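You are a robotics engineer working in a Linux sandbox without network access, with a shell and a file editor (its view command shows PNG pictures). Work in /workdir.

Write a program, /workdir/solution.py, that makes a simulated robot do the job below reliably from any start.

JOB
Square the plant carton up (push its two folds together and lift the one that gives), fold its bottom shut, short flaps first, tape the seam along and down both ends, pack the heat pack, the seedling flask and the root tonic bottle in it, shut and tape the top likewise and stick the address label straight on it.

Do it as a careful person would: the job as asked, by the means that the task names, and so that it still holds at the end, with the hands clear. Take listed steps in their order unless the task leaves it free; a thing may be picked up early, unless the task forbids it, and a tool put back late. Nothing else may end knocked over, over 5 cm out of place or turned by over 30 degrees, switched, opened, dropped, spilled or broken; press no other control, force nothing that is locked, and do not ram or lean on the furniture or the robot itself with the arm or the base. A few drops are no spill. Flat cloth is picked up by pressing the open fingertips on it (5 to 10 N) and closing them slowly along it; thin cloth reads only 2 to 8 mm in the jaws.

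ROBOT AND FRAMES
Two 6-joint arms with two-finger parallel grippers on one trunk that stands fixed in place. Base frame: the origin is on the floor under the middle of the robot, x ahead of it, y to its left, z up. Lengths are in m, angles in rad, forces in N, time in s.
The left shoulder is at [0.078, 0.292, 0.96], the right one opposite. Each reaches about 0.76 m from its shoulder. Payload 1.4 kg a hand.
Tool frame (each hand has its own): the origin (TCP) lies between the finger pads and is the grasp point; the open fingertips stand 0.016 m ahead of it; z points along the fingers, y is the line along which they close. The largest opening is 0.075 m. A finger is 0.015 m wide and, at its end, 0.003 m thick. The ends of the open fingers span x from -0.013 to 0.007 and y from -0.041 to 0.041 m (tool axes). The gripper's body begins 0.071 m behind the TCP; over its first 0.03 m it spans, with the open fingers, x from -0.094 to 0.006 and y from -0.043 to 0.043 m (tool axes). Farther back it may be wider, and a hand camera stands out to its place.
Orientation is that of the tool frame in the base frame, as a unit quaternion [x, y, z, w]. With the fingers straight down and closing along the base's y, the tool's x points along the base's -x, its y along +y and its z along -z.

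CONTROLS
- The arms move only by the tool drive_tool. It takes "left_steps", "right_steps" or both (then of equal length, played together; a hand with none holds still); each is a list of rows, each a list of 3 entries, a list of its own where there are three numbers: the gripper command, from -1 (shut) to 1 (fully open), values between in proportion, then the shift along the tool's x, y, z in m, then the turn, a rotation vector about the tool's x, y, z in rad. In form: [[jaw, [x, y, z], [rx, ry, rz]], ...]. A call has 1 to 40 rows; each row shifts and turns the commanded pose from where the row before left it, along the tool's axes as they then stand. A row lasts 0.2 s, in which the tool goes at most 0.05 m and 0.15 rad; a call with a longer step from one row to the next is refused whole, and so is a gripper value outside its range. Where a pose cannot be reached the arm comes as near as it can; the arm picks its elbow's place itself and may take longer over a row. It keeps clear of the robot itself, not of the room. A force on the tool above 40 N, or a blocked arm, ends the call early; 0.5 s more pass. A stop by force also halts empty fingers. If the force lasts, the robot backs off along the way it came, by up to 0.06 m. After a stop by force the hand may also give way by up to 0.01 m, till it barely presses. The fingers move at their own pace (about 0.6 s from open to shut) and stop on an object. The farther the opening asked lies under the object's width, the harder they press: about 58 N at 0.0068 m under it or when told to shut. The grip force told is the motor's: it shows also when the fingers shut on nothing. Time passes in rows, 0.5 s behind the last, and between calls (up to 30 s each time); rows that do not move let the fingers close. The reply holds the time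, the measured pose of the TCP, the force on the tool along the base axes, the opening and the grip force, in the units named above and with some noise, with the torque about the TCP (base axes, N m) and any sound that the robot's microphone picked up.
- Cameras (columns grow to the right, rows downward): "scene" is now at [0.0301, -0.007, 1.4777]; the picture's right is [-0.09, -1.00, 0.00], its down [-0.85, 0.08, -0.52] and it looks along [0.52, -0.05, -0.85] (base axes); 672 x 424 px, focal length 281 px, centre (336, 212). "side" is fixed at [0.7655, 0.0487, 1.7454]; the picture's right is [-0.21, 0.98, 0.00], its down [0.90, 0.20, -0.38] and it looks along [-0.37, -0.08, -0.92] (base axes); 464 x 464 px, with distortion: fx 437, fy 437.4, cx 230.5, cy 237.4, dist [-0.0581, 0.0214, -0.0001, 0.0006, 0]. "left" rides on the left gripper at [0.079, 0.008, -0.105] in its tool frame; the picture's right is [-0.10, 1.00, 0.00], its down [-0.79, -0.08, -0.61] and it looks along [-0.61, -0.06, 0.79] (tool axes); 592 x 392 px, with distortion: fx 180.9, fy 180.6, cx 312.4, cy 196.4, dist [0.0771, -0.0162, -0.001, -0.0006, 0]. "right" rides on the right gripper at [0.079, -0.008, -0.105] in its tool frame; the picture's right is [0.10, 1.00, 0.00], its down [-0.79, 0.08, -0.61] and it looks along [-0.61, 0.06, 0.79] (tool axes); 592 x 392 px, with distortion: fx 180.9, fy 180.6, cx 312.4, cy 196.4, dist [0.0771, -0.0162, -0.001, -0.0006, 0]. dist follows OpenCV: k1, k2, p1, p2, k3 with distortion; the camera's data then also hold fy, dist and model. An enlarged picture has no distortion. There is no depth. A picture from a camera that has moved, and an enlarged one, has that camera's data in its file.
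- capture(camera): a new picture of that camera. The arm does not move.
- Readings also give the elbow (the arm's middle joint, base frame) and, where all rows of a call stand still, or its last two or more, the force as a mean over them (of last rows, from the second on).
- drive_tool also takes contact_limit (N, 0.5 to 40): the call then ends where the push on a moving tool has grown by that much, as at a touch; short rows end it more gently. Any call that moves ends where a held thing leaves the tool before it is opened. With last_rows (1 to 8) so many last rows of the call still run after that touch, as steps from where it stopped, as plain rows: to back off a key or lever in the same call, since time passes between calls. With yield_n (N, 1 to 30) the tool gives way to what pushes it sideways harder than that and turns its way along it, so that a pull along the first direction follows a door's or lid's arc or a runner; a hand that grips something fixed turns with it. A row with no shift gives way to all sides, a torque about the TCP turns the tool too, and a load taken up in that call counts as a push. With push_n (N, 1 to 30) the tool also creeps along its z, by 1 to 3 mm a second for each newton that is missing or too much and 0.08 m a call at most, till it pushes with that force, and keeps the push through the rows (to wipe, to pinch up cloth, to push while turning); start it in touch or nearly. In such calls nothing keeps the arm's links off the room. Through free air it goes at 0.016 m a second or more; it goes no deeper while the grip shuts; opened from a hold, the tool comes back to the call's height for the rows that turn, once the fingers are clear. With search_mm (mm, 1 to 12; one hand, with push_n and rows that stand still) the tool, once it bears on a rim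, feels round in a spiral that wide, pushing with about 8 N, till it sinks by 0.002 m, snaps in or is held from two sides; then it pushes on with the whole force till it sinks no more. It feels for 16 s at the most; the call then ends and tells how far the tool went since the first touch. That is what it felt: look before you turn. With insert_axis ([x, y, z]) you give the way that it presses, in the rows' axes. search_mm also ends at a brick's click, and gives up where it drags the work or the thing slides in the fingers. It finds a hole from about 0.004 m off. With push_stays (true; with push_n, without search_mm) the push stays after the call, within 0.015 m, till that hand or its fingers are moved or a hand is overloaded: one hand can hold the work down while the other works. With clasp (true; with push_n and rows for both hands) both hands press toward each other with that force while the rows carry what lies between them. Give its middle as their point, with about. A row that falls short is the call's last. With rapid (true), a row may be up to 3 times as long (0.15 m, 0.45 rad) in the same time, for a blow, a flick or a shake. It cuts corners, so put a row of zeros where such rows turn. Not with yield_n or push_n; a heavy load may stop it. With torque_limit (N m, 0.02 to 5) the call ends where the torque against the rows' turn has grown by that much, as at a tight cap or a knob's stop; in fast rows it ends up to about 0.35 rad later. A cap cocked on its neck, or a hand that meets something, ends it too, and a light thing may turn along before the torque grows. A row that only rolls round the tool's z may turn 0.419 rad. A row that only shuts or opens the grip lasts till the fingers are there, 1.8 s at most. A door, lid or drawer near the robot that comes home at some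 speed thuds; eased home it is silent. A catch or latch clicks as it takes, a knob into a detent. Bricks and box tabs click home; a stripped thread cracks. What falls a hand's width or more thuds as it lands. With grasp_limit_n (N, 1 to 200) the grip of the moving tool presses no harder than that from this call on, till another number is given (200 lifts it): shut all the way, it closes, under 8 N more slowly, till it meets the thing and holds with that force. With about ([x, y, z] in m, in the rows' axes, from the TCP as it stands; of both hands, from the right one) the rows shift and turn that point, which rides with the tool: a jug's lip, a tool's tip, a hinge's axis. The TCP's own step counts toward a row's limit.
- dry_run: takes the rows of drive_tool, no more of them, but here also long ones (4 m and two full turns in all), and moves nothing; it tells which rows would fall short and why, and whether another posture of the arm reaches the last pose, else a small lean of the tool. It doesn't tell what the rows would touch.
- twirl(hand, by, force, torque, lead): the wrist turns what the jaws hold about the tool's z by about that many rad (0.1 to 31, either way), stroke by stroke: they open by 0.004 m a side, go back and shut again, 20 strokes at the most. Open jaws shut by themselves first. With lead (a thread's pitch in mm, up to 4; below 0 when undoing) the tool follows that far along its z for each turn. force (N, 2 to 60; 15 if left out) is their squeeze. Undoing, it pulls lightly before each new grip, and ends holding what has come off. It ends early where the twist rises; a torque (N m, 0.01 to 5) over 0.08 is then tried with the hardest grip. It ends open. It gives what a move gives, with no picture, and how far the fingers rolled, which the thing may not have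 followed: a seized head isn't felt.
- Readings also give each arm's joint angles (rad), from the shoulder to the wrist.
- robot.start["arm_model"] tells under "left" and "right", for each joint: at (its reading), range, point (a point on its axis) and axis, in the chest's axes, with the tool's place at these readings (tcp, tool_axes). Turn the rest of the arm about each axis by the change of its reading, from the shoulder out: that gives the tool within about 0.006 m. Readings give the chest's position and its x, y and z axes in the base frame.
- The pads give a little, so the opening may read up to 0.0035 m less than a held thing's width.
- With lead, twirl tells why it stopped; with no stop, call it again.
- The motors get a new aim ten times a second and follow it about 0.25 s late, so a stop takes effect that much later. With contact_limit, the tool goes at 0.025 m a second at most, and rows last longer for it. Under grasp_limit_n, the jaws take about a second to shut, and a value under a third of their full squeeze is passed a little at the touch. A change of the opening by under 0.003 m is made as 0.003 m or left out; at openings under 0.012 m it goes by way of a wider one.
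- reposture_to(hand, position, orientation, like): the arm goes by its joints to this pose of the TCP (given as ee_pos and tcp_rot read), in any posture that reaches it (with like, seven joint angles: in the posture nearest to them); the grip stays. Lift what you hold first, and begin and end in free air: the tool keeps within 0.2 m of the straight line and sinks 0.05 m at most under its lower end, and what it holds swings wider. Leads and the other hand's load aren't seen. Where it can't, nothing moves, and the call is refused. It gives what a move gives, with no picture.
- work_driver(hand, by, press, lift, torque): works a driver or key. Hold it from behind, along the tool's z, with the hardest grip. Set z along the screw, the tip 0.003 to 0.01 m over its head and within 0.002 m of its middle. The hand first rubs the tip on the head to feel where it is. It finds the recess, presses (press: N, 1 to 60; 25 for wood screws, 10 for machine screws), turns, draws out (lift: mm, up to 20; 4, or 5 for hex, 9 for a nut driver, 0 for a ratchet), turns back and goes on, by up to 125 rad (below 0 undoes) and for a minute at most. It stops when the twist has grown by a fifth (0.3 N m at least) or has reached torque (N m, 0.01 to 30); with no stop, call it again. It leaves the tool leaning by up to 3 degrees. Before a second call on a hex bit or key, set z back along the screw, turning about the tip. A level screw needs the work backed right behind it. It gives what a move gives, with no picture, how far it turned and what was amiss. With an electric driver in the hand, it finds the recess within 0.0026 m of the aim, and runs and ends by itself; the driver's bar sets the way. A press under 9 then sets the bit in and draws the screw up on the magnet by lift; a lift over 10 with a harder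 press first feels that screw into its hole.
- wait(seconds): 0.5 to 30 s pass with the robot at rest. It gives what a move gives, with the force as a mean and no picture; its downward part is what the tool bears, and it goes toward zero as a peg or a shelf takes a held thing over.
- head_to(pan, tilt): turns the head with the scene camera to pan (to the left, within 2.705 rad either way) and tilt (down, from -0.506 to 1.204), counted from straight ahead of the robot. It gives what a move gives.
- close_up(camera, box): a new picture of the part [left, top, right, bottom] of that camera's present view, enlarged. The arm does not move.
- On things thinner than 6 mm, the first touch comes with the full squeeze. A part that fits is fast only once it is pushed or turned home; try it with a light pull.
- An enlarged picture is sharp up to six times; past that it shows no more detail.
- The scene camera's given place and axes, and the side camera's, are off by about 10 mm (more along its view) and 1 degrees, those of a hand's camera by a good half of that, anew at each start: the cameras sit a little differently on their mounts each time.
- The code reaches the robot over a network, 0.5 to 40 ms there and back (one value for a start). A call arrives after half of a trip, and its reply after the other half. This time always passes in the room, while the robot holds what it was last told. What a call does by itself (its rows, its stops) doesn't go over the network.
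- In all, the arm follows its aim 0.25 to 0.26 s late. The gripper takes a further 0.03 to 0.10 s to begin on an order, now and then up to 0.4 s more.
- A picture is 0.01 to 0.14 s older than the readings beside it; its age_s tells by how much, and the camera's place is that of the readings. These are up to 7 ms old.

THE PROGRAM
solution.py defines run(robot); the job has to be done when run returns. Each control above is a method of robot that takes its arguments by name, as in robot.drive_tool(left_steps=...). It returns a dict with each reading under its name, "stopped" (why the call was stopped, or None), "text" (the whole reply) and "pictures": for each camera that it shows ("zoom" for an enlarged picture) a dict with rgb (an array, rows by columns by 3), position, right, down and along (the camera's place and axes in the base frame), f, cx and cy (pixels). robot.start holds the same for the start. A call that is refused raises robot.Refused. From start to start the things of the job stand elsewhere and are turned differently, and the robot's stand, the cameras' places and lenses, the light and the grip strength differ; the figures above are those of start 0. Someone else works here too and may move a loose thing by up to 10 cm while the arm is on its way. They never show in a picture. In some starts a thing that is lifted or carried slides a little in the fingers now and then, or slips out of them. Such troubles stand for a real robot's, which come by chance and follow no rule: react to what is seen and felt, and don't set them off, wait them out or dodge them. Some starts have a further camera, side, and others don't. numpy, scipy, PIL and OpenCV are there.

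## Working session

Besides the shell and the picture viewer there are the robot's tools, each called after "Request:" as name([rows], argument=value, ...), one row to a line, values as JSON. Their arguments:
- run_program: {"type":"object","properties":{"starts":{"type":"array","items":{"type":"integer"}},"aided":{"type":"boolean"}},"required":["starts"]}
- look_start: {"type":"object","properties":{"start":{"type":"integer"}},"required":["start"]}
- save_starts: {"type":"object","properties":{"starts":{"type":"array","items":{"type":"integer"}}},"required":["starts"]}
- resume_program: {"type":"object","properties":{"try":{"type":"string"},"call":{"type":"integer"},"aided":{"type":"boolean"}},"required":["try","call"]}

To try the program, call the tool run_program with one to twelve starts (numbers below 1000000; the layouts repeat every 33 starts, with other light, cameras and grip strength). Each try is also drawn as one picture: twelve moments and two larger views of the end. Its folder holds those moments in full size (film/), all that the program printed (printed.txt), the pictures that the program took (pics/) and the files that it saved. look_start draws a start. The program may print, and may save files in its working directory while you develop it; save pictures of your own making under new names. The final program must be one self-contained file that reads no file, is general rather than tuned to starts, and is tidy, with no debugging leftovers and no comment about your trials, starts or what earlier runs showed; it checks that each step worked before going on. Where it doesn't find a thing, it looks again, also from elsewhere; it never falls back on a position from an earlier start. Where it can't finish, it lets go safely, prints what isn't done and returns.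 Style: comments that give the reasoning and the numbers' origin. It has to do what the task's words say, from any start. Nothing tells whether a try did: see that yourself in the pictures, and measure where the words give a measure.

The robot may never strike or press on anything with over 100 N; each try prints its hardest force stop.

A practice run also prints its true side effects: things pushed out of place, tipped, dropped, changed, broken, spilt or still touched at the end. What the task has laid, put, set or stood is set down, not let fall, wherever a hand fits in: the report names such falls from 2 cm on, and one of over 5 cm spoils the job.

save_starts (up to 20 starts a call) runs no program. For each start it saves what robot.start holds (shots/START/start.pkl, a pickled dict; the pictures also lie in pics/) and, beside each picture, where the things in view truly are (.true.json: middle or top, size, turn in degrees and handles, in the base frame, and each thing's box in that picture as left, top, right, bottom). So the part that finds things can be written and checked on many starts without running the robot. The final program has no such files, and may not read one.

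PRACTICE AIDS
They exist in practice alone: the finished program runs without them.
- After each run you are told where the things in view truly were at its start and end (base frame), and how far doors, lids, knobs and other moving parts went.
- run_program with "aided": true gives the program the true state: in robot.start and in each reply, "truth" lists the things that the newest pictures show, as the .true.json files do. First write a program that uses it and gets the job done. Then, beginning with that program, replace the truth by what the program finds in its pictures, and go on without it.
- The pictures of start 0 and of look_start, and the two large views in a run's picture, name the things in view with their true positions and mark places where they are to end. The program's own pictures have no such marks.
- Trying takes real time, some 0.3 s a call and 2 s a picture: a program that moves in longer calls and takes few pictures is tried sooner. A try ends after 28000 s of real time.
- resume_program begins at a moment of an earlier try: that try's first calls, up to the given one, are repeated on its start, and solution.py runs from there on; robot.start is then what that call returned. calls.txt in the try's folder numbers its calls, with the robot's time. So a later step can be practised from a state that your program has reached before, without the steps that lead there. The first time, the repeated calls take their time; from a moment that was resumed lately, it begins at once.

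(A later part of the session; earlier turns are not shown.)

```bash
cd /workdir; python3 -c "
import numpy,scipy,cv2,PIL;print(numpy.__version__,scipy.__version__,cv2.__version__,PIL.__version__)
try:
  import matplotlib;print('mpl')
except Exception as e: print(e)
"
python3 - <<'E'
import json,glob
for s in range(36):
    th={}
    for f in glob.glob(f'shots/{s}/pics/*.true.json'):
        for t in json.load(open(f))['things']: th[t['name']]=t
    print('==',s)
    for n in sorted(th):
        t=th[n]
        if 'flap' in n or 'wall' in n: continue
        print('   %-22s'%n,t.get('centre',t.get('top')),t.get('size'),t.get('yaw'),t.get('tilt'),t.get('foot_top_z'),t.get('handles',''))
E
```

```text
2.3.5 1.16.1 4.12.0 12.3.0
No module named 'matplotlib'
== 0
   address label          [0.423, -0.307, 0.815] [0.076, 0.114, 0.0] -109.0 0 [0.814, 0.816] 
   green tape gun         [0.492, 0.387, 0.769] [0.307, 0.125, 0.058] 1.0 0 [0.74, 0.798] [[0.399, 0.368, 0.769]]
   heat pack              [0.641, 0.237, 0.751] [0.09, 0.05, 0.022] 24.0 0 [0.74, 0.762] 
   label feeder           [0.447, -0.315, 0.777] [0.12, 0.118, 0.075] -109.0 0 [0.74, 0.815] 
   plant carton           [0.399, 0.044, 0.742] [0.22, 0.111, 0.004] -78.0 0 [0.74, 0.743] 
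   plant carton inside    [0.351, 0.033, 0.818] [0.208, 0.138] -78.0 None None 
   root tonic bottle      [0.454, 0.222, 0.781] [0.038, 0.038, 0.082] 152.0 0 [0.74, 0.822] 
   seedling flask         [0.361, 0.239, 0.779] [0.053, 0.053, 0.079] -95.0 0 [0.74, 0.819] 
== 1
   address label          [0.457, -0.308, 0.815] [0.076, 0.114, 0.0] -123.0 0 [0.814, 0.816] 
   green tape gun         [0.507, 0.379, 0.769] [0.307, 0.125, 0.058] 2.0 0 [0.74, 0.798] [[0.414, 0.358, 0.769]]
   heat pack              [0.637, 0.208, 0.751] [0.09, 0.05, 0.022] 98.0 0 [0.74, 0.762] 
   label feeder           [0.479, -0.322, 0.777] [0.12, 0.118, 0.075] -123.0 0 [0.74, 0.815] 
   plant carton           [0.481, 0.037, 0.742] [0.22, 0.111, 0.004] -90.0 0 [0.74, 0.743] 
   plant carton inside    [0.431, 0.036, 0.818] [0.208, 0.138] -90.0 None None 
   root tonic bottle      [0.519, 0.197, 0.781] [0.038, 0.038, 0.082] 172.0 0 [0.74, 0.822] 
   seedling flask         [0.437, 0.204, 0.779] [0.053, 0.053, 0.079] -13.0 0 [0.74, 0.819] 
== 2
   address label          [0.411, -0.302, 0.815] [0.076, 0.114, 0.0] -84.0 0 [0.814, 0.816] 
   green tape gun         [0.446, 0.437, 0.769] [0.307, 0.125, 0.058] 2.0 0 [0.74, 0.798] [[0.353, 0.416, 0.769]]
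   heat pack              [0.596, 0.253, 0.751] [0.09, 0.05, 0.022] -43.0 0 [0.74, 0.762] 
   label feeder           [0.437, -0.299, 0.777] [0.12, 0.118, 0.075] -84.0 0 [0.74, 0.815] 
   plant carton inside    [0.339, 0.138, 0.818] [0.208, 0.138] -96.0 None None 
   root tonic bottle      [0.632, 0.163, 0.781] [0.038, 0.038, 0.082] 154.0 0 [0.74, 0.822] 
   seedling flask         [0.448, 0.316, 0.779] [0.053, 0.053, 0.079] -174.0 0 [0.74, 0.819] 
== 3
   address label          [0.4, -0.296, 0.815] [0.076, 0.114, 0.0] -104.0 0 [0.814, 0.816] 
   green tape gun         [0.494, 0.368, 0.769] [0.307, 0.125, 0.058] 0.0 0 [0.74, 0.798] [[0.401, 0.351, 0.769]]
   heat pack              [0.628, 0.202, 0.751] [0.09, 0.05, 0.022] -160.0 0 [0.74, 0.762] 
   label feeder           [0.425, -0.303, 0.777] [0.12, 0.118, 0.075] -104.0 0 [0.74, 0.815] 
   plant carton           [0.432, 0.06, 0.742] [0.22, 0.111, 0.004] -57.0 0 [0.74, 0.743] 
   plant carton inside    [0.39, 0.033, 0.818] [0.208, 0.138] -57.0 None None 
   root tonic bottle      [0.644, 0.113, 0.781] [0.038, 0.038, 0.082] -167.0 0 [0.74, 0.822] 
   seedling flask         [0.387, 0.236, 0.779] [0.053, 0.053, 0.079] -88.0 0 [0.74, 0.819] 
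== 4
   address label          [0.585, -0.337, 0.815] [0.076, 0.114, 0.0] -118.0 0 [0.814, 0.816] 
   heat pack              [0.694, 0.195, 0.751] [0.09, 0.05, 0.022] 8.0 0 [0.74, 0.762] 
   plant carton inside    [0.455, 0.058, 0.818] [0.208, 0.138] -83.0 None None 
   root tonic bottle      [0.676, 0.113, 0.781] [0.038, 0.038, 0.082] -168.0 0 [0.74, 0.822] 
   seedling flask         [0.46, 0.244, 0.779] [0.053, 0.053, 0.079] -16.0 0 [0.74, 0.819] 
== 5
   address label          [0.459, -0.228, 0.815] [0.076, 0.114, 0.0] -71.0 0 [0.814, 0.816] 
   green tape gun         [0.549, 0.476, 0.769] [0.307, 0.125, 0.058] 1.0 0 [0.74, 0.798] [[0.456, 0.457, 0.769]]
   heat pack              [0.619, 0.342, 0.751] [0.09, 0.05, 0.022] 127.0 0 [0.74, 0.762] 
   label feeder           [0.484, -0.22, 0.777] [0.12, 0.118, 0.075] -71.0 0 [0.74, 0.815] 
   plant carton           [0.412, 0.149, 0.742] [0.22, 0.111, 0.004] -71.0 0 [0.74, 0.743] 
   plant carton inside    [0.365, 0.132, 0.818] [0.208, 0.138] -71.0 None None 
   root tonic bottle      [0.492, 0.364, 0.781] [0.038, 0.038, 0.082] 79.0 0 [0.74, 0.822] 
   seedling flask         [0.362, 0.359, 0.779] [0.053, 0.053, 0.079] 118.0 0 [0.74, 0.819] 
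== 6
   address label          [0.456, -0.205, 0.815] [0.076, 0.114, 0.0] -92.0 0 [0.814, 0.816] 
   green tape gun         [0.542, 0.524, 0.769] [0.307, 0.125, 0.058] 3.0 0 [0.74, 0.798] [[0.449, 0.502, 0.769]]
   heat pack              [0.705, 0.297, 0.751] [0.09, 0.05, 0.022] -19.0 0 [0.74, 0.762] 
   label feeder           [0.482, -0.206, 0.777] [0.12, 0.118, 0.075] -92.0 0 [0.74, 0.815] 
   plant carton           [0.476, 0.211, 0.742] [0.22, 0.111, 0.004] -84.0 0 [0.74, 0.743] 
   plant carton inside    [0.427, 0.206, 0.818] [0.208, 0.138] -84.0 None None 
   root tonic bottle      [0.525, 0.404, 0.781] [0.038, 0.038, 0.082] -94.0 0 [0.74, 0.822] 
   seedling flask         [0.449, 0.381, 0.779] [0.053, 0.053, 0.079] -141.0 0 [0.74, 0.819] 
== 7
   address label          [0.601, -0.338, 0.815] [0.076, 0.114, 0.0] -94.0 0 [0.814, 0.816] 
   green tape gun         [0.601, 0.365, 0.769] [0.307, 0.125, 0.058] 0.0 0 [0.74, 0.798] [[0.508, 0.348, 0.769]]
   heat pack              [0.535, 0.23, 0.751] [0.09, 0.05, 0.022] 89.0 0 [0.74, 0.762] 
   plant carton           [0.423, 0.044, 0.742] [0.22, 0.111, 0.004] -96.0 0 [0.74, 0.743] 
   plant carton inside    [0.373, 0.049, 0.818] [0.208, 0.138] -96.0 None None 
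   root tonic bottle      [0.465, 0.23, 0.781] [0.038, 0.038, 0.082] 10.0 0 [0.74, 0.822] 
   seedling flask         [0.387, 0.239, 0.779] [0.053, 0.053, 0.079] 101.0 0 [0.74, 0.819] 
== 8
   address label          [0.536, -0.249, 0.815] [0.076, 0.114, 0.0] -63.0 0 [0.814, 0.816] 
   green tape gun         [0.489, 0.481, 0.769] [0.307, 0.125, 0.058] -1.0 0 [0.74, 0.798] [[0.395, 0.464, 0.769]]
   heat pack              [0.536, 0.344, 0.751] [0.09, 0.05, 0.022] 23.0 0 [0.74, 0.762] 
   label feeder           [0.559, -0.237, 0.777] [0.12, 0.118, 0.075] -63.0 0 [0.74, 0.815] 
   plant carton           [0.419, 0.154, 0.742] [0.22, 0.111, 0.004] -88.0 0 [0.74, 0.743] 
   plant carton inside    [0.369, 0.153, 0.818] [0.208, 0.138] -88.0 None None 
   root tonic bottle      [0.608, 0.262, 0.781] [0.038, 0.038, 0.082] -103.0 0 [0.74, 0.822] 
   seedling flask         [0.366, 0.335, 0.779] [0.053, 0.053, 0.079] 60.0 0 [0.74, 0.819] 
== 9
   address label          [0.461, -0.188, 0.815] [0.076, 0.114, 0.0] -124.0 0 [0.814, 0.816] 
   green tape gun         [0.52, 0.478, 0.769] [0.307, 0.125, 0.058] -2.0 0 [0.74, 0.798] [[0.425, 0.464, 0.769]]
   heat pack              [0.669, 0.316, 0.751] [0.09, 0.05, 0.022] 94.0 0 [0.74, 0.762] 
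   label feeder           [0.482, -0.202, 0.777] [0.12, 0.118, 0.075] -124.0 0 [0.74, 0.815] 
   plant carton inside    [0.473, 0.146, 0.818] [0.208, 0.138] -100.0 None None 
   root tonic bottle      [0.517, 0.32, 0.781] [0.038, 0.038, 0.082] -118.0 0 [0.74, 0.822] 
   seedling flask         [0.428, 0.324, 0.779] [0.053, 0.053, 0.079] -92.0 0 [0.74, 0.819] 
== 10
   address label          [0.493, -0.239, 0.815] [0.076, 0.114, 0.0] -84.0 0 [0.814, 0.816] 
   green tape gun         [0.531, 0.478, 0.769] [0.307, 0.125, 0.058] 0.0 0 [0.74, 0.798] [[0.437, 0.462, 0.769]]
   heat pack              [0.618, 0.335, 0.751] [0.09, 0.05, 0.022] -30.0 0 [0.74, 0.762] 
   label feeder           [0.519, -0.236, 0.777] [0.12, 0.118, 0.075] -84.0 0 [0.74, 0.815] 
   plant carton inside    [0.417, 0.129, 0.818] [0.208, 0.138] -89.0 None None 
   root tonic bottle      [0.471, 0.365, 0.781] [0.038, 0.038, 0.082] -93.0 0 [0.74, 0.822] 
   seedling flask         [0.364, 0.305, 0.779] [0.053, 0.053, 0.079] 88.0 0 [0.74, 0.819] 
== 11
   address label          [0.563, -0.21, 0.815] [0.076, 0.114, 0.0] -90.0 0 [0.814, 0.816] 
   green tape gun         [0.557, 0.479, 0.769] [0.307, 0.125, 0.058] 2.0 0 [0.74, 0.798] [[0.464, 0.458, 0.769]]
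   heat pack              [0.628, 0.355, 0.751] [0.09, 0.05, 0.022] -3.0 0 [0.74, 0.762] 
   label feeder           [0.589, -0.21, 0.777] [0.12, 0.118, 0.075] -90.0 0 [0.74, 0.815] 
   plant carton inside    [0.476, 0.17, 0.818] [0.208, 0.138] -90.0 None None 
   root tonic bottle      [0.544, 0.311, 0.781] [0.038, 0.038, 0.082] -164.0 0 [0.74, 0.822] 
   seedling flask         [0.397, 0.357, 0.779] [0.053, 0.053, 0.079] -26.0 0 [0.74, 0.819] 
== 12
   address label          [0.44, -0.321, 0.815] [0.076, 0.114, 0.0] -109.0 0 [0.814, 0.816] 
   green tape gun         [0.573, 0.32, 0.769] [0.307, 0.125, 0.058] 0.0 0 [0.74, 0.798] [[0.479, 0.303, 0.769]]
   heat pack              [0.687, 0.204, 0.751] [0.09, 0.05, 0.022] 0.0 0 [0.74, 0.762] 
   label feeder           [0.464, -0.33, 0.777] [0.12, 0.118, 0.075] -109.0 0 [0.74, 0.815] 
   plant carton           [0.47, 0.02, 0.742] [0.22, 0.111, 0.004] -82.0 0 [0.74, 0.743] 
   plant carton inside    [0.421, 0.013, 0.818] [0.208, 0.138] -82.0 None None 
   root tonic bottle      [0.665, 0.104, 0.781] [0.038, 0.038, 0.082] -103.0 0 [0.74, 0.822] 
   seedling flask         [0.551, 0.207, 0.779] [0.053, 0.053, 0.079] 179.0 0 [0.74, 0.819] 
== 13
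   address label          [0.452, -0.314, 0.815] [0.076, 0.114, 0.0] -116.0 0 [0.814, 0.816] 
   green tape gun         [0.606, 0.329, 0.769] [0.307, 0.125, 0.058] 2.0 0 [0.74, 0.798] [[0.513, 0.309, 0.769]]
   heat pack              [0.659, 0.208, 0.751] [0.09, 0.05, 0.022] -18.0 0 [0.74, 0.762] 
   label feeder           [0.476, -0.326, 0.777] [0.12, 0.118, 0.075] -116.0 0 [0.74, 0.815] 
   plant carton inside    [0.439, 0.051, 0.818] [0.208, 0.138] -90.0 None None 
   root tonic bottle      [0.545, 0.219, 0.781] [0.038, 0.038, 0.082] -82.0 0 [0.74, 0.822] 
   seedling flask         [0.41, 0.212, 0.779] [0.053, 0.053, 0.079] -101.0 0 [0.74, 0.819] 
== 14
   address label          [0.653, -0.191, 0.815] [0.076, 0.114, 0.0] -94.0 0 [0.814, 0.816] 
   green tape gun         [0.552, 0.526, 0.769] [0.307, 0.125, 0.058] 1.0 0 [0.74, 0.798] [[0.459, 0.507, 0.769]]
   heat pack              [0.667, 0.394, 0.751] [0.09, 0.05, 0.022] -163.0 0 [0.74, 0.762] 
   plant carton           [0.468, 0.205, 0.742] [0.22, 0.111, 0.004] -88.0 0 [0.74, 0.743] 
   plant carton inside    [0.419, 0.204, 0.818] [0.208, 0.138] -88.0 None None 
   root tonic bottle      [0.457, 0.39, 0.781] [0.038, 0.038, 0.082] 67.0 0 [0.74, 0.822] 
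   seedling flask         [0.381, 0.397, 0.779] [0.053, 0.053, 0.079] 99.0 0 [0.74, 0.819] 
== 15
   address label          [0.563, -0.26, 0.815] [0.076, 0.114, 0.0] -90.0 0 [0.814, 0.816] 
   green tape gun         [0.557, 0.429, 0.769] [0.307, 0.125, 0.058] 2.0 0 [0.74, 0.798] [[0.464, 0.408, 0.769]]
   heat pack              [0.628, 0.305, 0.751] [0.09, 0.05, 0.022] -3.0 0 [0.74, 0.762] 
   plant carton inside    [0.476, 0.12, 0.818] [0.208, 0.138] -90.0 None None 
   root tonic bottle      [0.531, 0.261, 0.781] [0.038, 0.038, 0.082] -18.0 0 [0.74, 0.822] 
   seedling flask         [0.382, 0.297, 0.779] [0.053, 0.053, 0.079] 171.0 0 [0.74, 0.819] 
== 16
   address label          [0.463, -0.21, 0.815] [0.076, 0.114, 0.0] -90.0 0 [0.814, 0.816] 
   green tape gun         [0.457, 0.479, 0.769] [0.307, 0.125, 0.058] 2.0 0 [0.74, 0.798] [[0.364, 0.458, 0.769]]
   heat pack              [0.571, 0.357, 0.751] [0.09, 0.05, 0.022] -161.0 0 [0.74, 0.762] 
   label feeder           [0.489, -0.21, 0.777] [0.12, 0.118, 0.075] -90.0 0 [0.74, 0.815] 
   plant carton inside    [0.358, 0.151, 0.818] [0.208, 0.138] -95.0 None None 
   root tonic bottle      [0.602, 0.172, 0.781] [0.038, 0.038, 0.082] -155.0 0 [0.74, 0.822] 
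   seedling flask         [0.329, 0.319, 0.779] [0.053, 0.053, 0.079] -82.0 0 [0.74, 0.819] 
== 17
   address label          [0.585, -0.263, 0.815] [0.076, 0.114, 0.0] -128.0 0 [0.814, 0.816] 
   green tape gun         [0.517, 0.37, 0.769] [0.307, 0.125, 0.058] 1.0 0 [0.74, 0.798] [[0.424, 0.351, 0.769]]
   heat pack              [0.593, 0.217, 0.751] [0.09, 0.05, 0.022] 60.0 0 [0.74, 0.762] 
   plant carton           [0.467, 0.049, 0.742] [0.22, 0.111, 0.004] -86.0 0 [0.74, 0.743] 
   plant carton inside    [0.418, 0.046, 0.818] [0.208, 0.138] -86.0 None None 
   root tonic bottle      [0.711, 0.214, 0.781] [0.038, 0.038, 0.082] 143.0 0 [0.74, 0.822] 
   seedling flask         [0.442, 0.234, 0.779] [0.053, 0.053, 0.079] 173.0 0 [0.74, 0.819] 
== 18
   address label          [0.424, -0.217, 0.815] [0.076, 0.114, 0.0] -93.0 0 [0.814, 0.816] 
   green tape gun         [0.499, 0.428, 0.769] [0.307, 0.125, 0.058] -2.0 0 [0.74, 0.798] [[0.404, 0.414, 0.769]]
   heat pack              [0.587, 0.308, 0.751] [0.09, 0.05, 0.022] -7.0 0 [0.74, 0.762] 
   label feeder           [0.45, -0.219, 0.777] [0.12, 0.118, 0.075] -93.0 0 [0.74, 0.815] 
   plant carton inside    [0.426, 0.137, 0.818] [0.208, 0.138] -100.0 None None 
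   pot deck               [0.518, -0.545, 0.754] [0.258, 0.068, 0.029] -2.0 0 [0.74, 0.769] 
   root tonic bottle      [0.68, 0.108, 0.781] [0.038, 0.038, 0.082] -26.0 0 [0.74, 0.822] 
   seedling flask         [0.386, 0.306, 0.779] [0.053, 0.053, 0.079] 151.0 0 [0.74, 0.819] 
== 19
   address label          [0.57, -0.317, 0.815] [0.076, 0.114, 0.0] -108.0 0 [0.814, 0.816] 
   green tape gun         [0.486, 0.378, 0.769] [0.307, 0.125, 0.058] -1.0 0 [0.74, 0.798] [[0.392, 0.362, 0.769]]
   heat pack              [0.67, 0.244, 0.751] [0.09, 0.05, 0.022] 172.0 0 [0.74, 0.762] 
   plant carton           [0.465, 0.071, 0.742] [0.22, 0.111, 0.004] -64.0 0 [0.74, 0.743] 
   plant carton inside    [0.42, 0.05, 0.818] [0.208, 0.138] -64.0 None None 
   root tonic bottle      [0.659, 0.073, 0.781] [0.038, 0.038, 0.082] 149.0 0 [0.74, 0.822] 
   seedling flask         [0.406, 0.246, 0.779] [0.053, 0.053, 0.079] -122.0 0 [0.74, 0.819] 
== 20
   address label          [0.468, -0.282, 0.815] [0.076, 0.114, 0.0] -112.0 0 [0.814, 0.816] 
   green tape gun         [0.475, 0.378, 0.769] [0.307, 0.125, 0.058] 1.0 0 [0.74, 0.798] [[0.382, 0.359, 0.769]]
   heat pack              [0.524, 0.239, 0.751] [0.09, 0.05, 0.022] 78.0 0 [0.74, 0.762] 
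   label feeder           [0.492, -0.292, 0.777] [0.12, 0.118, 0.075] -112.0 0 [0.74, 0.815] 
   plant carton           [0.391, 0.063, 0.742] [0.22, 0.111, 0.004] -90.0 0 [0.74, 0.743] 
   plant carton inside    [0.342, 0.063, 0.818] [0.208, 0.138] -90.0 None None 
   root tonic bottle      [0.406, 0.241, 0.781] [0.038, 0.038, 0.082] -82.0 0 [0.74, 0.822] 
   seedling flask         [0.342, 0.248, 0.779] [0.053, 0.053, 0.079] -91.0 0 [0.74, 0.819] 
== 21
   address label          [0.425, -0.255, 0.815] [0.076, 0.114, 0.0] -82.0 0 [0.814, 0.816] 
   green tape gun         [0.5, 0.416, 0.769] [0.307, 0.125, 0.058] -5.0 0 [0.74, 0.798] [[0.406, 0.407, 0.769]]
   heat pack              [0.561, 0.28, 0.751] [0.09, 0.05, 0.022] 15.0 0 [0.74, 0.762] 
   label feeder           [0.451, -0.251, 0.777] [0.12, 0.118, 0.075] -82.0 0 [0.74, 0.815] 
   plant carton inside    [0.377, 0.105, 0.818] [0.208, 0.138] -93.0 None None 
   root tonic bottle      [0.646, 0.189, 0.781] [0.038, 0.038, 0.082] 62.0 0 [0.74, 0.822] 
   seedling flask         [0.337, 0.271, 0.779] [0.053, 0.053, 0.079] -28.0 0 [0.74, 0.819] 
== 22
   address label          [0.513, -0.36, 0.815] [0.076, 0.114, 0.0] -90.0 0 [0.814, 0.816] 
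   green tape gun         [0.507, 0.329, 0.769] [0.307, 0.125, 0.058] 2.0 0 [0.74, 0.798] [[0.414, 0.308, 0.769]]
   heat pack              [0.542, 0.188, 0.751] [0.09, 0.05, 0.022] 112.0 0 [0.74, 0.762] 
   label feeder           [0.539, -0.36, 0.777] [0.12, 0.118, 0.075] -90.0 0 [0.74, 0.815] 
   plant carton inside    [0.426, 0.02, 0.818] [0.208, 0.138] -90.0 None None 
   root tonic bottle      [0.64, 0.088, 0.781] [0.038, 0.038, 0.082] -117.0 0 [0.74, 0.822] 
   seedling flask         [0.333, 0.211, 0.779] [0.053, 0.053, 0.079] 162.0 0 [0.74, 0.819] 
== 23
   address label          [0.629, -0.327, 0.815] [0.076, 0.114, 0.0] -76.0 0 [0.814, 0.816] 
   green tape gun         [0.541, 0.371, 0.769] [0.307, 0.125, 0.058] 1.0 0 [0.74, 0.798] [[0.448, 0.352, 0.769]]
   heat pack              [0.562, 0.251, 0.751] [0.09, 0.05, 0.022] 17.0 0 [0.74, 0.762] 
   label feeder           [0.654, -0.32, 0.777] [0.12, 0.118, 0.075] -76.0 0 [0.74, 0.815] 
   plant carton           [0.487, 0.065, 0.742] [0.22, 0.111, 0.004] -85.0 0 [0.74, 0.743] 
   plant carton inside    [0.438, 0.061, 0.818] [0.208, 0.138] -85.0 None None 
   root tonic bottle      [0.669, 0.003, 0.781] [0.038, 0.038, 0.082] 116.0 0 [0.74, 0.822] 
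   seedling flask         [0.372, 0.216, 0.779] [0.053, 0.053, 0.079] -14.0 0 [0.74, 0.819] 
== 24
   address label          [0.513, -0.31, 0.815] [0.076, 0.114, 0.0] -90.0 0 [0.814, 0.816] 
   green tape gun         [0.507, 0.379, 0.769] [0.307, 0.125, 0.058] 2.0 0 [0.74, 0.798] [[0.414, 0.358, 0.769]]
   heat pack              [0.432, 0.24, 0.751] [0.09, 0.05, 0.022] 87.0 0 [0.74, 0.762] 
   label feeder           [0.539, -0.31, 0.777] [0.12, 0.118, 0.075] -90.0 0 [0.74, 0.815] 
   plant carton inside    [0.426, 0.07, 0.818] [0.208, 0.138] -90.0 None None 
   root tonic bottle      [0.366, 0.274, 0.781] [0.038, 0.038, 0.082] 168.0 0 [0.74, 0.822] 
   seedling flask         [0.645, 0.077, 0.779] [0.053, 0.053, 0.079] -20.0 0 [0.74, 0.819] 
== 25
   address label          [0.391, -0.371, 0.815] [0.076, 0.114, 0.0] -112.0 0 [0.814, 0.816] 
   green tape gun         [0.534, 0.327, 0.769] [0.307, 0.125, 0.058] 1.0 0 [0.74, 0.798] [[0.441, 0.307, 0.769]]
   heat pack              [0.469, 0.209, 0.751] [0.09, 0.05, 0.022] 2.0 0 [0.74, 0.762] 
   label feeder           [0.415, -0.381, 0.777] [0.12, 0.118, 0.075] -112.0 0 [0.74, 0.815] 
   plant carton inside    [0.374, -0.005, 0.818] [0.208, 0.138] -99.0 None None 
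   root tonic bottle      [0.596, 0.102, 0.781] [0.038, 0.038, 0.082] 114.0 0 [0.74, 0.822] 
   seedling flask         [0.316, 0.219, 0.779] [0.053, 0.053, 0.079] 47.0 0 [0.74, 0.819] 
== 26
   address label          [0.643, -0.194, 0.815] [0.076, 0.114, 0.0] -104.0 0 [0.814, 0.816] 
   green tape gun         [0.547, 0.481, 0.769] [0.307, 0.125, 0.058] 1.0 0 [0.74, 0.798] [[0.454, 0.462, 0.769]]
   heat pack              [0.633, 0.326, 0.751] [0.09, 0.05, 0.022] 66.0 0 [0.74, 0.762] 
   plant carton           [0.456, 0.162, 0.742] [0.22, 0.111, 0.004] -89.0 0 [0.74, 0.743] 
   plant carton inside    [0.407, 0.161, 0.818] [0.208, 0.138] -89.0 None None 
   root tonic bottle      [0.645, 0.145, 0.781] [0.038, 0.038, 0.082] 169.0 0 [0.74, 0.822] 
   seedling flask         [0.474, 0.358, 0.779] [0.053, 0.053, 0.079] 77.0 0 [0.74, 0.819] 
== 27
   address label          [0.589, -0.315, 0.815] [0.076, 0.114, 0.0] -96.0 0 [0.814, 0.816] 
   green tape gun         [0.538, 0.387, 0.769] [0.307, 0.125, 0.058] 3.0 0 [0.74, 0.798] [[0.445, 0.365, 0.769]]
   heat pack              [0.587, 0.249, 0.751] [0.09, 0.05, 0.022] 23.0 0 [0.74, 0.762] 
   label feeder           [0.615, -0.318, 0.777] [0.12, 0.118, 0.075] -96.0 0 [0.74, 0.815] 
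   plant carton inside    [0.405, 0.034, 0.818] [0.208, 0.138] -103.0 None None 
   root tonic bottle      [0.696, 0.004, 0.781] [0.038, 0.038, 0.082] 30.0 0 [0.74, 0.822] 
   seedling flask         [0.427, 0.246, 0.779] [0.053, 0.053, 0.079] 153.0 0 [0.74, 0.819] 
== 28
   address label          [0.459, -0.263, 0.815] [0.076, 0.114, 0.0] -113.0 0 [0.814, 0.816] 
   green tape gun         [0.558, 0.435, 0.769] [0.307, 0.125, 0.058] 3.0 0 [0.74, 0.798] [[0.466, 0.413, 0.769]]
   heat pack              [0.716, 0.251, 0.751] [0.09, 0.05, 0.022] 86.0 0 [0.74, 0.762] 
   label feeder           [0.483, -0.273, 0.777] [0.12, 0.118, 0.075] -113.0 0 [0.74, 0.815] 
   plant carton inside    [0.488, 0.125, 0.818] [0.208, 0.138] -108.0 None None 
   root tonic bottle      [0.516, 0.322, 0.781] [0.038, 0.038, 0.082] -29.0 0 [0.74, 0.822] 
   seedling flask         [0.419, 0.301, 0.779] [0.053, 0.053, 0.079] -144.0 0 [0.74, 0.819] 
== 29
   address label          [0.513, -0.31, 0.815] [0.076, 0.114, 0.0] -90.0 0 [0.814, 0.816] 
   green tape gun         [0.507, 0.379, 0.769] [0.307, 0.125, 0.058] 2.0 0 [0.74, 0.798] [[0.414, 0.358, 0.769]]
   heat pack              [0.578, 0.255, 0.751] [0.09, 0.05, 0.022] -3.0 0 [0.74, 0.762] 
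   label feeder           [0.539, -0.31, 0.777] [0.12, 0.118, 0.075] -90.0 0 [0.74, 0.815] 
   plant carton           [0.476, 0.07, 0.742] [0.22, 0.111, 0.004] -90.0 0 [0.74, 0.743] 
   plant carton inside    [0.426, 0.07, 0.818] [0.208, 0.138] -90.0 None None 
   root tonic bottle      [0.648, 0.157, 0.781] [0.038, 0.038, 0.082] 104.0 0 [0.74, 0.822] 
   seedling flask         [0.473, 0.247, 0.779] [0.053, 0.053, 0.079] 43.0 0 [0.74, 0.819] 
== 30
   address label          [0.451, -0.276, 0.815] [0.076, 0.114, 0.0] -104.0 0 [0.814, 0.816] 
   green tape gun         [0.52, 0.372, 0.769] [0.307, 0.125, 0.058] -1.0 0 [0.74, 0.798] [[0.426, 0.356, 0.769]]
   heat pack              [0.613, 0.245, 0.751] [0.09, 0.05, 0.022] -16.0 0 [0.74, 0.762] 
   label feeder           [0.476, -0.282, 0.777] [0.12, 0.118, 0.075] -104.0 0 [0.74, 0.815] 
   plant carton           [0.492, 0.056, 0.742] [0.22, 0.111, 0.004] -95.0 0 [0.74, 0.743] 
   plant carton inside    [0.443, 0.061, 0.818] [0.208, 0.138] -95.0 None None 
   root tonic bottle      [0.431, 0.239, 0.781] [0.038, 0.038, 0.082] 90.0 0 [0.74, 0.822] 
   seedling flask         [0.356, 0.234, 0.779] [0.053, 0.053, 0.079] -132.0 0 [0.74, 0.819] 
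== 31
   address label          [0.495, -0.341, 0.815] [0.076, 0.114, 0.0] -109.0 0 [0.814, 0.816] 
   green tape gun         [0.557, 0.379, 0.769] [0.307, 0.125, 0.058] 2.0 0 [0.74, 0.798] [[0.464, 0.358, 0.769]]
   heat pack              [0.686, 0.205, 0.751] [0.09, 0.05, 0.022] -71.0 0 [0.74, 0.762] 
   label feeder           [0.519, -0.35, 0.777] [0.12, 0.118, 0.075] -109.0 0 [0.74, 0.815] 
   plant carton inside    [0.495, 0.068, 0.818] [0.208, 0.138] -109.0 None None 
   root tonic bottle      [0.497, 0.219, 0.781] [0.038, 0.038, 0.082] -50.0 0 [0.74, 0.822] 
   seedling flask         [0.406, 0.244, 0.779] [0.053, 0.053, 0.079] -157.0 0 [0.74, 0.819] 
== 32
   address label          [0.651, -0.184, 0.815] [0.076, 0.114, 0.0] -118.0 0 [0.814, 0.816] 
   heat pack              [0.694, -0.018, 0.751] [0.09, 0.05, 0.022] 107.0 0 [0.74, 0.762] 
   level float            [0.458, -0.763, 0.789] [0.016, 0.016, 0.088] -90.0 0 [0.745, 0.833] 
   parts block            [0.458, -0.72, 0.748] [0.23, 0.044, 0.017] -90.0 0 [0.74, 0.757] 
   plant carton inside    [0.484, 0.151, 0.818] [0.208, 0.138] -103.0 None None 
   pot deck               [0.568, -0.495, 0.754] [0.258, 0.068, 0.029] -2.0 0 [0.74, 0.769] 
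   root tonic bottle      [0.654, 0.334, 0.781] [0.038, 0.038, 0.082] -152.0 0 [0.74, 0.822] 
   seedling flask         [0.425, 0.32, 0.779] [0.053, 0.053, 0.079] 136.0 0 [0.74, 0.819] 
== 33
   address label          [0.423, -0.307, 0.815] [0.076, 0.114, 0.0] -109.0 0 [0.814, 0.816] 
   green tape gun         [0.492, 0.387, 0.769] [0.307, 0.125, 0.058] 1.0 0 [0.74, 0.798] [[0.399, 0.368, 0.769]]
   heat pack              [0.641, 0.237, 0.751] [0.09, 0.05, 0.022] 24.0 0 [0.74, 0.762] 
   label feeder           [0.447, -0.315, 0.777] [0.12, 0.118, 0.075] -109.0 0 [0.74, 0.815] 
   plant carton           [0.399, 0.044, 0.742] [0.22, 0.111, 0.004] -78.0 0 [0.74, 0.743] 
   plant carton inside    [0.351, 0.033, 0.818] [0.208, 0.138] -78.0 None None 
   root tonic bottle      [0.454, 0.222, 0.781] [0.038, 0.038, 0.082] 152.0 0 [0.74, 0.822] 
   seedling flask         [0.361, 0.239, 0.779] [0.053, 0.053, 0.079] -95.0 0 [0.74, 0.819] 
== 34
   address label          [0.457, -0.308, 0.815] [0.076, 0.114, 0.0] -123.0 0 [0.814, 0.816] 
   green tape gun         [0.507, 0.379, 0.769] [0.307, 0.125, 0.058] 2.0 0 [0.74, 0.798] [[0.414, 0.358, 0.769]]
   heat pack              [0.637, 0.208, 0.751] [0.09, 0.05, 0.022] 98.0 0 [0.74, 0.762] 
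   label feeder           [0.479, -0.322, 0.777] [0.12, 0.118, 0.075] -123.0 0 [0.74, 0.815] 
   plant carton           [0.481, 0.037, 0.742] [0.22, 0.111, 0.004] -90.0 0 [0.74, 0.743] 
   plant carton inside    [0.431, 0.036, 0.818] [0.208, 0.138] -90.0 None None 
   root tonic bottle      [0.519, 0.197, 0.781] [0.038, 0.038, 0.082] 172.0 0 [0.74, 0.822] 
   seedling flask         [0.437, 0.204, 0.779] [0.053, 0.053, 0.079] -13.0 0 [0.74, 0.819] 
== 35
   address label          [0.411, -0.302, 0.815] [0.076, 0.114, 0.0] -84.0 0 [0.814, 0.816] 
   green tape gun         [0.446, 0.437, 0.769] [0.307, 0.125, 0.058] 2.0 0 [0.74, 0.798] [[0.353, 0.416, 0.769]]
   heat pack              [0.596, 0.253, 0.751] [0.09, 0.05, 0.022] -43.0 0 [0.74, 0.762] 
   label feeder           [0.437, -0.299, 0.777] [0.12, 0.118, 0.075] -84.0 0 [0.74, 0.815] 
   plant carton inside    [0.339, 0.138, 0.818] [0.208, 0.138] -96.0 None None 
   root tonic bottle      [0.632, 0.163, 0.781] [0.038, 0.038, 0.082] 154.0 0 [0.74, 0.822] 
   seedling flask         [0.448, 0.316, 0.779] [0.053, 0.053, 0.079] -174.0 0 [0.74, 0.819] 
```

```bash
cd /workdir; cat > solution.py <<'E'
import numpy as np, pickle
from PIL import Image
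def run(robot):
    def sv(r,name):
        for c,p in r['pictures'].items():
            Image.fromarray(p['rgb']).save(f'{name}_{c}.png')
    print([m for m in dir(robot) if not m.startswith('_')])
    print(robot.start.keys())
    r=robot.close_up(camera='scene',box=[200,40,370,170]); print(r['text']); sv(r,'a')
    # arms outward
    r=robot.drive_tool(left_steps=[[1,[0.01,0.04,-0.012],[0,0,0]]]*8, right_steps=[[1,[0.01,-0.05,-0.015],[0,0,0]]]*8)
    print(r['text']); print(r.keys(), r['pictures'].keys())
    r=robot.capture(camera='scene'); sv(r,'b'); print(r['text'])
    r=robot.close_up(camera='scene',box=[200,40,370,170]); sv(r,'c')
    r=robot.close_up(camera='scene',box=[200,50,290,110]); sv(r,'d')
    r=robot.close_up(camera='scene',box=[275,45,365,105]); sv(r,'e')
    r=robot.close_up(camera='scene',box=[210,95,300,160]); sv(r,'f')
    r=robot.close_up(camera='scene',box=[275,90,365,155]); sv(r,'g')
    r=robot.close_up(camera='scene',box=[240,170,440,310]); sv(r,'h')
    r=robot.close_up(camera='side',box=[350,240,464,400]); sv(r,'i')
    r=robot.close_up(camera='side',box=[60,190,170,290]); sv(r,'j')
    r=robot.close_up(camera='side',box=[140,190,330,330]); sv(r,'k')
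    r=robot.close_up(camera='side',box=[130,385,340,464]); sv(r,'l')
    r=robot.close_up(camera='scene',box=[140,160,280,290]); sv(r,'m')
    print(r.get('truth'))
E
```

```text
(no output)
```

Request:
run_program(starts=[0], aided=true)

```text
start 0: the program crashed; ended at 0 s after 2 calls; force stops 0; side effects: none; picture: runs/003_start0/film.png
truly, at the start (base frame, m): plant carton middle [0.399, 0.044, 0.742], turned -78.0 degrees; heat pack middle [0.641, 0.237, 0.751], turned 24.0 degrees; plant carton inside top [0.351, 0.033, 0.818], turned -78.0 degrees; seedling flask middle [0.361, 0.239, 0.779], turned -95.0 degrees; root tonic bottle middle [0.454, 0.222, 0.781], turned 152.0 degrees; address label middle [0.423, -0.307, 0.815], turned -109.0 degrees; plant carton back bottom flap middle [0.339, -0.122, 0.751], turned to 0.0 degrees (shut 90.0, open 0.0); plant carton front bottom flap middle [0.308, 0.024, 0.742], turned to 0.0 degrees (shut 90.0, open 0.0); plant carton left bottom flap middle [0.304, 0.059, 0.748], turned to 0.0 degrees (shut 90.0, open 0.0); plant carton back wall middle [0.431, -0.103, 0.751], turned to 178.0 degrees (shut 90.0, open 0.0); plant carton left wall middle [0.392, 0.078, 0.748], turned to 2.0 degrees (shut 90.0, open 0.0); plant carton back top flap middle [0.522, -0.083, 0.751], turned to 0.0 degrees (shut 90.0, open 0.0); plant carton front top flap middle [0.491, 0.063, 0.742], turned to 0.0 degrees (shut 90.0, open 0.0); plant carton left top flap middle [0.48, 0.097, 0.748], turned to 0.0 degrees (shut 90.0, open 0.0); label feeder middle [0.447, -0.315, 0.777], turned -109.0 degrees; green tape gun middle [0.492, 0.387, 0.769], turned 1.0 degrees
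truly, at the end (base frame, m): plant carton middle [0.399, 0.044, 0.742], turned -78.0 degrees; heat pack middle [0.641, 0.237, 0.751], turned 24.0 degrees; plant carton inside top [0.351, 0.033, 0.818], turned -78.0 degrees; seedling flask middle [0.361, 0.239, 0.779], turned -95.0 degrees; root tonic bottle middle [0.454, 0.222, 0.781], turned 152.0 degrees; address label middle [0.423, -0.307, 0.815], turned -109.0 degrees; plant carton back bottom flap middle [0.339, -0.122, 0.751], turned to 0.0 degrees (shut 90.0, open 0.0); plant carton front bottom flap middle [0.308, 0.024, 0.742], turned to 0.0 degrees (shut 90.0, open 0.0); plant carton left bottom flap middle [0.304, 0.059, 0.748], turned to 0.0 degrees (shut 90.0, open 0.0); plant carton back wall middle [0.431, -0.103, 0.751], turned to 178.0 degrees (shut 90.0, open 0.0); plant carton left wall middle [0.392, 0.078, 0.748], turned to 2.0 degrees (shut 90.0, open 0.0); plant carton back top flap middle [0.522, -0.083, 0.751], turned to 0.0 degrees (shut 90.0, open 0.0); plant carton front top flap middle [0.491, 0.063, 0.742], turned to 0.0 degrees (shut 90.0, open 0.0); plant carton left top flap middle [0.48, 0.097, 0.748], turned to 0.0 degrees (shut 90.0, open 0.0); label feeder middle [0.447, -0.315, 0.777], turned -109.0 degrees; green tape gun middle [0.492, 0.387, 0.769], turned 1.0 degrees
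truly, parts that move: plant carton back bottom flap turns from 90 (shut) to 0 (open) degrees: 0 at the start, 0 to 0 on the way, 0 at the end; plant carton front bottom flap turns from 90 (shut) to 0 (open) degrees: 0 at the start, 0 to 0 on the way, 0 at the end; plant carton left bottom flap turns from 90 (shut) to 0 (open) degrees: 0 at the start, 0 to 0 on the way, 0 at the end; plant carton back wall turns from 90 (shut) to 0 (open) degrees: 178 at the start, 178 to 178 on the way, 178 at the end; plant carton left wall turns from 90 (shut) to 0 (open) degrees: 2 at the start, 2 to 2 on the way, 2 at the end; plant carton back top flap turns from 90 (shut) to 0 (open) degrees: 0 at the start, 0 to 0 on the way, 0 at the end; plant carton front top flap turns from 90 (shut) to 0 (open) degrees: 0 at the start, 0 to 0 on the way, 0 at the end; plant carton left top flap turns from 90 (shut) to 0 (open) degrees: 0 at the start, 0 to 0 on the way, 0 at the end
['Refused', 'start']
dict_keys(['stopped', 'text', 'time', 'left_ee_pos', 'left_tcp_rot', 'left_contact_force', 'left_wrist_torque', 'left_opening', 'left_gripper_force', 'left_joint angles', 'left_elbow', 'right_ee_pos', 'right_tcp_rot', 'right_contact_force', 'right_wrist_torque', 'right_opening', 'right_gripper_force', 'right_joint angles', 'right_elbow', 'chest position', 'chest axes', 'head pan, tilt', 'truth', 'pictures', 'arm_model'])
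3.26 times; it has an f, cx and cy of its own
Traceback (most recent call last):
  File "solution.py", line 11, in run
    r=robot.drive_tool(left_steps=[[1,[0.01,0.04,-0.012],[0,0,0]]]*8, right_steps=[[1,[0.01,-0.05,-0.015],[0,0,0]]]*8)
Refused: row 1 steps farther than a row can; nothing moved
```

```bash
cd /workdir; sed -i 's/\[0.01,-0.05,-0.015\]/[0.01,-0.045,-0.015]/' solution.py; ls -R runs
```

```text
runs:
003_start0

runs/003_start0:
a_zoom.png
calls.txt
film
film.png
pics
printed.txt
solution.py

runs/003_start0/film:
00_0s.png
01_0s.png
02_0s.png
03_0s.png
04_0s.png
05_0s.png
06_0s.png
07_0s.png
08_0s.png
09_0s.png
10_0s.png
11_0s.png

runs/003_start0/pics:
000_left.json
000_left.png
000_right.json
000_right.png
000_scene.json
000_scene.png
000_side.json
000_side.png
001_zoom.json
001_zoom.png
```

Request:
run_program(starts=[0], aided=true)

```text
start 0: the program ran to its end; ended at 4 s after 14 calls; force stops 0; side effects: none; picture: runs/004_start0/film.png
truly, at the start (base frame, m): plant carton middle [0.399, 0.044, 0.742], turned -78.0 degrees; heat pack middle [0.641, 0.237, 0.751], turned 24.0 degrees; plant carton inside top [0.351, 0.033, 0.818], turned -78.0 degrees; seedling flask middle [0.361, 0.239, 0.779], turned -95.0 degrees; root tonic bottle middle [0.454, 0.222, 0.781], turned 152.0 degrees; address label middle [0.423, -0.307, 0.815], turned -109.0 degrees; plant carton back bottom flap middle [0.339, -0.122, 0.751], turned to 0.0 degrees (shut 90.0, open 0.0); plant carton front bottom flap middle [0.308, 0.024, 0.742], turned to 0.0 degrees (shut 90.0, open 0.0); plant carton left bottom flap middle [0.304, 0.059, 0.748], turned to 0.0 degrees (shut 90.0, open 0.0); plant carton back wall middle [0.431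, -0.103, 0.751], turned to 178.0 degrees (shut 90.0, open 0.0); plant carton left wall middle [0.392, 0.078, 0.748], turned to 2.0 degrees (shut 90.0, open 0.0); plant carton back top flap middle [0.522, -0.083, 0.751], turned to 0.0 degrees (shut 90.0, open 0.0); plant carton front top flap middle [0.491, 0.063, 0.742], turned to 0.0 degrees (shut 90.0, open 0.0); plant carton left top flap middle [0.48, 0.097, 0.748], turned to 0.0 degrees (shut 90.0, open 0.0); label feeder middle [0.447, -0.315, 0.777], turned -109.0 degrees; green tape gun middle [0.492, 0.387, 0.769], turned 1.0 degrees
truly, at the end (base frame, m): plant carton middle [0.399, 0.044, 0.742], turned -78.0 degrees; heat pack middle [0.641, 0.237, 0.751], turned 24.0 degrees; plant carton inside top [0.351, 0.033, 0.818], turned -78.0 degrees; seedling flask middle [0.361, 0.239, 0.779], turned -95.0 degrees; root tonic bottle middle [0.454, 0.222, 0.781], turned 152.0 degrees; address label middle [0.423, -0.307, 0.815], turned -109.0 degrees; plant carton back bottom flap middle [0.339, -0.122, 0.751], turned to 0.0 degrees (shut 90.0, open 0.0); plant carton front bottom flap middle [0.308, 0.024, 0.742], turned to 0.0 degrees (shut 90.0, open 0.0); plant carton back wall middle [0.431, -0.103, 0.751], turned to 178.0 degrees (shut 90.0, open 0.0); plant carton left bottom flap middle [0.304, 0.059, 0.748], turned to 0.0 degrees (shut 90.0, open 0.0); plant carton left wall middle [0.392, 0.078, 0.748], turned to 2.0 degrees (shut 90.0, open 0.0); plant carton back top flap middle [0.522, -0.083, 0.751], turned to 0.0 degrees (shut 90.0, open 0.0); label feeder middle [0.447, -0.315, 0.777], turned -109.0 degrees; plant carton left top flap middle [0.48, 0.097, 0.748], turned to 0.0 degrees (shut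 90.0, open 0.0); plant carton front top flap middle [0.491, 0.063, 0.742], turned to 0.0 degrees (shut 90.0, open 0.0); green tape gun middle [0.492, 0.387, 0.769], turned 1.0 degrees
truly, parts that move: plant carton back bottom flap turns from 90 (shut) to 0 (open) degrees: 0 at the start, 0 to 0 on the way, 0 at the end; plant carton front bottom flap turns from 90 (shut) to 0 (open) degrees: 0 at the start, 0 to 0 on the way, 0 at the end; plant carton left bottom flap turns from 90 (shut) to 0 (open) degrees: 0 at the start, 0 to 0 on the way, 0 at the end; plant carton back wall turns from 90 (shut) to 0 (open) degrees: 178 at the start, 178 to 178 on the way, 178 at the end; plant carton left wall turns from 90 (shut) to 0 (open) degrees: 2 at the start, 2 to 2 on the way, 2 at the end; plant carton back top flap turns from 90 (shut) to 0 (open) degrees: 0 at the start, 0 to 0 on the way, 0 at the end; plant carton front top flap turns from 90 (shut) to 0 (open) degrees: 0 at the start, 0 to 0 on the way, 0 at the end; plant carton left top flap turns from 90 (shut) to 0 (open) degrees: 0 at the start, 0 to 0 on the way, 0 at the end
': 'seedling flask', 'centre': [0.361, 0.239, 0.779], 'size': [0.053, 0.053, 0.079], 'yaw': -95.0, 'tilt': 0, 'foot_top_z': [0.74, 0.819]}, {'name': 'root tonic bottle', 'centre': [0.454, 0.222, 0.781], 'size': [0.038, 0.038, 0.082], 'yaw': 152.0, 'tilt': 0, 'foot_top_z': [0.74, 0.822]}, {'name': 'address label', 'centre': [0.423, -0.307, 0.815], 'size': [0.076, 0.114, 0.0], 'yaw': -109.0, 'tilt': 0, 'foot_top_z': [0.814, 0.816]}, {'name': 'plant carton back bottom flap', 'centre': [0.339, -0.122, 0.751], 'handles': [[0.317, -0.163, 0.751]], 'moves': 'turns', 'axis': [0.21, -0.98, 0.0], 'pivot': [0.376, -0.114, 0.751], 'now': 0.0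, 'shut_open': [90.0, 0.0]}, {'name': 'plant carton front bottom flap', 'centre': [0.308, 0.024, 0.742], 'handles': [[0.271, 0.053, 0.742]], 'moves': 'turns', 'axis': [-0.21, 0.98, 0.0], 'pivot': [0.345, 0.032, 0.742], 'now': 0.0, 'shut_open': [90.0, 0.0]}, {'name': 'plant carton back wall', 'centre': [0.431, -0.103, 0.751], 'moves': 'turns', 'axis': [-0.98, -0.21, 0.0], 'pivot': [0.454, -0.21, 0.749], 'now': 178.0, 'shut_open': [90.0, 0.0]}, {'name': 'plant carton left bottom flap', 'centre': [0.304, 0.059, 0.748], 'handles': [[0.28, 0.03, 0.749]], 'moves': 'turns', 'axis': [0.21, -0.98, 0.03], 'pivot': [0.341, 0.067, 0.748], 'now': 0.0, 'shut_open': [90.0, 0.0]}, {'name': 'plant carton left wall', 'centre': [0.392, 0.078, 0.748], 'moves': 'turns', 'axis': [-0.98, -0.21, 0.0], 'pivot': [0.408, 0.005, 0.749], 'now': 2.0, 'shut_open': [90.0, 0.0]}, {'name': 'plant carton back top flap', 'centre': [0.522, -0.083, 0.751], 'handles': [[0.551, -0.077, 0.751]], 'moves': 'turns', 'axis': [-0.21, 0.98, 0.0], 'pivot': [0.485, -0.091, 0.751], 'now': 0.0, 'shut_open': [90.0, 0.0]}, {'name': 'label feeder', 'centre': [0.447, -0.315, 0.777], 'size': [0.12, 0.118, 0.075], 'yaw': -109.0, 'tilt': 0, 'foot_top_z': [0.74, 0.815]}, {'name': 'plant carton left top flap', 'centre': [0.48, 0.097, 0.748], 'handles': [[0.509, 0.103, 0.748]], 'moves': 'turns', 'axis': [-0.21, 0.98, -0.03], 'pivot': [0.443, 0.089, 0.748], 'now': 0.0, 'shut_open': [90.0, 0.0]}, {'name': 'plant carton front top flap', 'centre': [0.491, 0.063, 0.742], 'handles': [[0.52, 0.07, 0.742]], 'moves': 'turns', 'axis': [0.21, -0.98, 0.0], 'pivot': [0.454, 0.055, 0.742], 'now': 0.0, 'shut_open': [90.0, 0.0]}, {'name': 'green tape gun', 'centre': [0.492, 0.387, 0.769], 'size': [0.307, 0.125, 0.058], 'yaw': 1.0, 'tilt': 0, 'foot_top_z':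 [0.74, 0.798], 'handles': [[0.399, 0.368, 0.769]]}]
```

```bash
cd /workdir/runs/004_start0; ls . pics; cat calls.txt | cut -c1-200; python3 -c "
from PIL import Image
import glob
for f in sorted(glob.glob('*.png')): print(f,Image.open(f).size)"; head -c 2500 printed.txt
```

```text
.:
a_zoom.png
b_scene.png
c_zoom.png
calls.txt
d_zoom.png
e_zoom.png
f_zoom.png
film
film.png
g_zoom.png
h_zoom.png
i_zoom.png
j_zoom.png
k_zoom.png
l_zoom.png
m_zoom.png
pics
printed.txt
solution.py

pics:
000_left.json
000_left.png
000_right.json
000_right.png
000_scene.json
000_scene.png
000_side.json
000_side.png
001_zoom.json
001_zoom.png
003_scene.json
003_scene.png
004_zoom.json
004_zoom.png
005_zoom.json
005_zoom.png
006_zoom.json
006_zoom.png
007_zoom.json
007_zoom.png
008_zoom.json
008_zoom.png
009_zoom.json
009_zoom.png
010_zoom.json
010_zoom.png
011_zoom.json
011_zoom.png
012_zoom.json
012_zoom.png
013_zoom.json
013_zoom.png
014_zoom.json
014_zoom.png
1 0.0 s close_up
2 1.0 s drive_tool
3 1.1 s capture
4 1.3 s close_up
5 1.6 s close_up
6 1.9 s close_up
7 2.1 s close_up
8 2.3 s close_up
9 2.6 s close_up
10 2.9 s close_up
11 3.1 s close_up
12 3.2 s close_up
13 3.5 s close_up
14 3.6 s close_up
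a_zoom.png (672, 424)
b_scene.png (672, 424)
c_zoom.png (672, 424)
d_zoom.png (672, 424)
e_zoom.png (672, 424)
f_zoom.png (672, 424)
film.png (1280, 1000)
g_zoom.png (672, 424)
h_zoom.png (672, 424)
i_zoom.png (464, 464)
j_zoom.png (464, 464)
k_zoom.png (464, 464)
l_zoom.png (464, 464)
m_zoom.png (672, 424)
['Refused', 'start']
dict_keys(['stopped', 'text', 'time', 'left_ee_pos', 'left_tcp_rot', 'left_contact_force', 'left_wrist_torque', 'left_opening', 'left_gripper_force', 'left_joint angles', 'left_elbow', 'right_ee_pos', 'right_tcp_rot', 'right_contact_force', 'right_wrist_torque', 'right_opening', 'right_gripper_force', 'right_joint angles', 'right_elbow', 'chest position', 'chest axes', 'head pan, tilt', 'truth', 'pictures', 'arm_model'])
3.26 times; it has an f, cx and cy of its own
time: 1.0
left_ee_pos: [0.2814, 0.1983, 1.0343]
left_tcp_rot: [0.0, 1.0, 0.003, 0.004]
left_contact_force: [1.7, -1.2, -0.7]
left_wrist_torque: [0.0, -0.06, 0.04]
left_opening: 0.0749
left_gripper_force: 0.0
left_joint angles: [0.37, 0.061, 0.0, 1.545, 1.531, 1.58, 0.372]
left_elbow: [0.0931, 0.2871, 1.2238]
left hand out of reach, approached as far as the arm can: row 1 (row 1: joint 4 at its end (1 is at the shoulder); short by 0.022 m and 0.0 rad)
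right_ee_pos: [0.2618, -0.0913, 0.9991]
right_tcp_rot: [-0.001, 1.0, 0.013, 0.007]
right_contact_force: [5.7, 6.2, 3.2]
right_wrist_torque: [0.05, -0.04, -0.13]
right_opening: 0.0749
right_gripper_force: 0.0
right_joint angles: [0.698, 0.168, 0.0, 1.564, 1.381, 1.559, 0.696]
right_elbow: [0.109, -0.2589, 1.22]
left joints allow a turn about the tool's z of: [2.269, -1.396]
right joints allow a turn about the tool's z of: [1.396, -2.967]
chest position: [-0.0001, -0.0, 0.96]
chest axes: [[1.0, 0.0, 0.0], [0.0, 1.0, 0.0], [0.0, 0.0, 1.0]]
head pan, tilt: [-0.093, 1.025]
dict_keys(['stopped', 'text', 'time', 'left_ee_pos', 'left_tcp_rot', 'left_contact_force', 'left_wrist_torque', 'left_opening', 'left_gripper_force', 'left_joint angles', 'left_elbow', 'left hand out of reach, approached as far as the arm can', 'right_ee_pos', 'right_tcp_rot', 'right_contact_force', 'right_wrist_torque', 'right_opening', 'right_gripper_force', 'right_joint angles', 'right_elbow', "left joints allow a turn about the tool's z of", "right joints allow a turn about the tool's z of", 'chest position', 'chest axes', 'head pan, tilt', 'truth', 'pictures']) dict_keys([])
taken
[{'name': 'plant carton', 'centre': [0.399, 0.044, 0.742], 'size': [0.22, 0.111, 0.004], 'yaw': -78.0, 'tilt': 0, 'foot_top_z': [0.74, 0.743]}, {'name': 'heat pack', 'centre': [0.641, 0.237, 0.751], 'size': [0.09, 0.05, 0.022], 'yaw': 24.0, 'tilt': 0, 'foot_top_z': [0.74, 0.762]}, {'name': 'plant carton inside', 'top': [0.351, 0.033, 0.818], 'size': [0.208, 0.138], 'yaw': -78.0}, {'
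```

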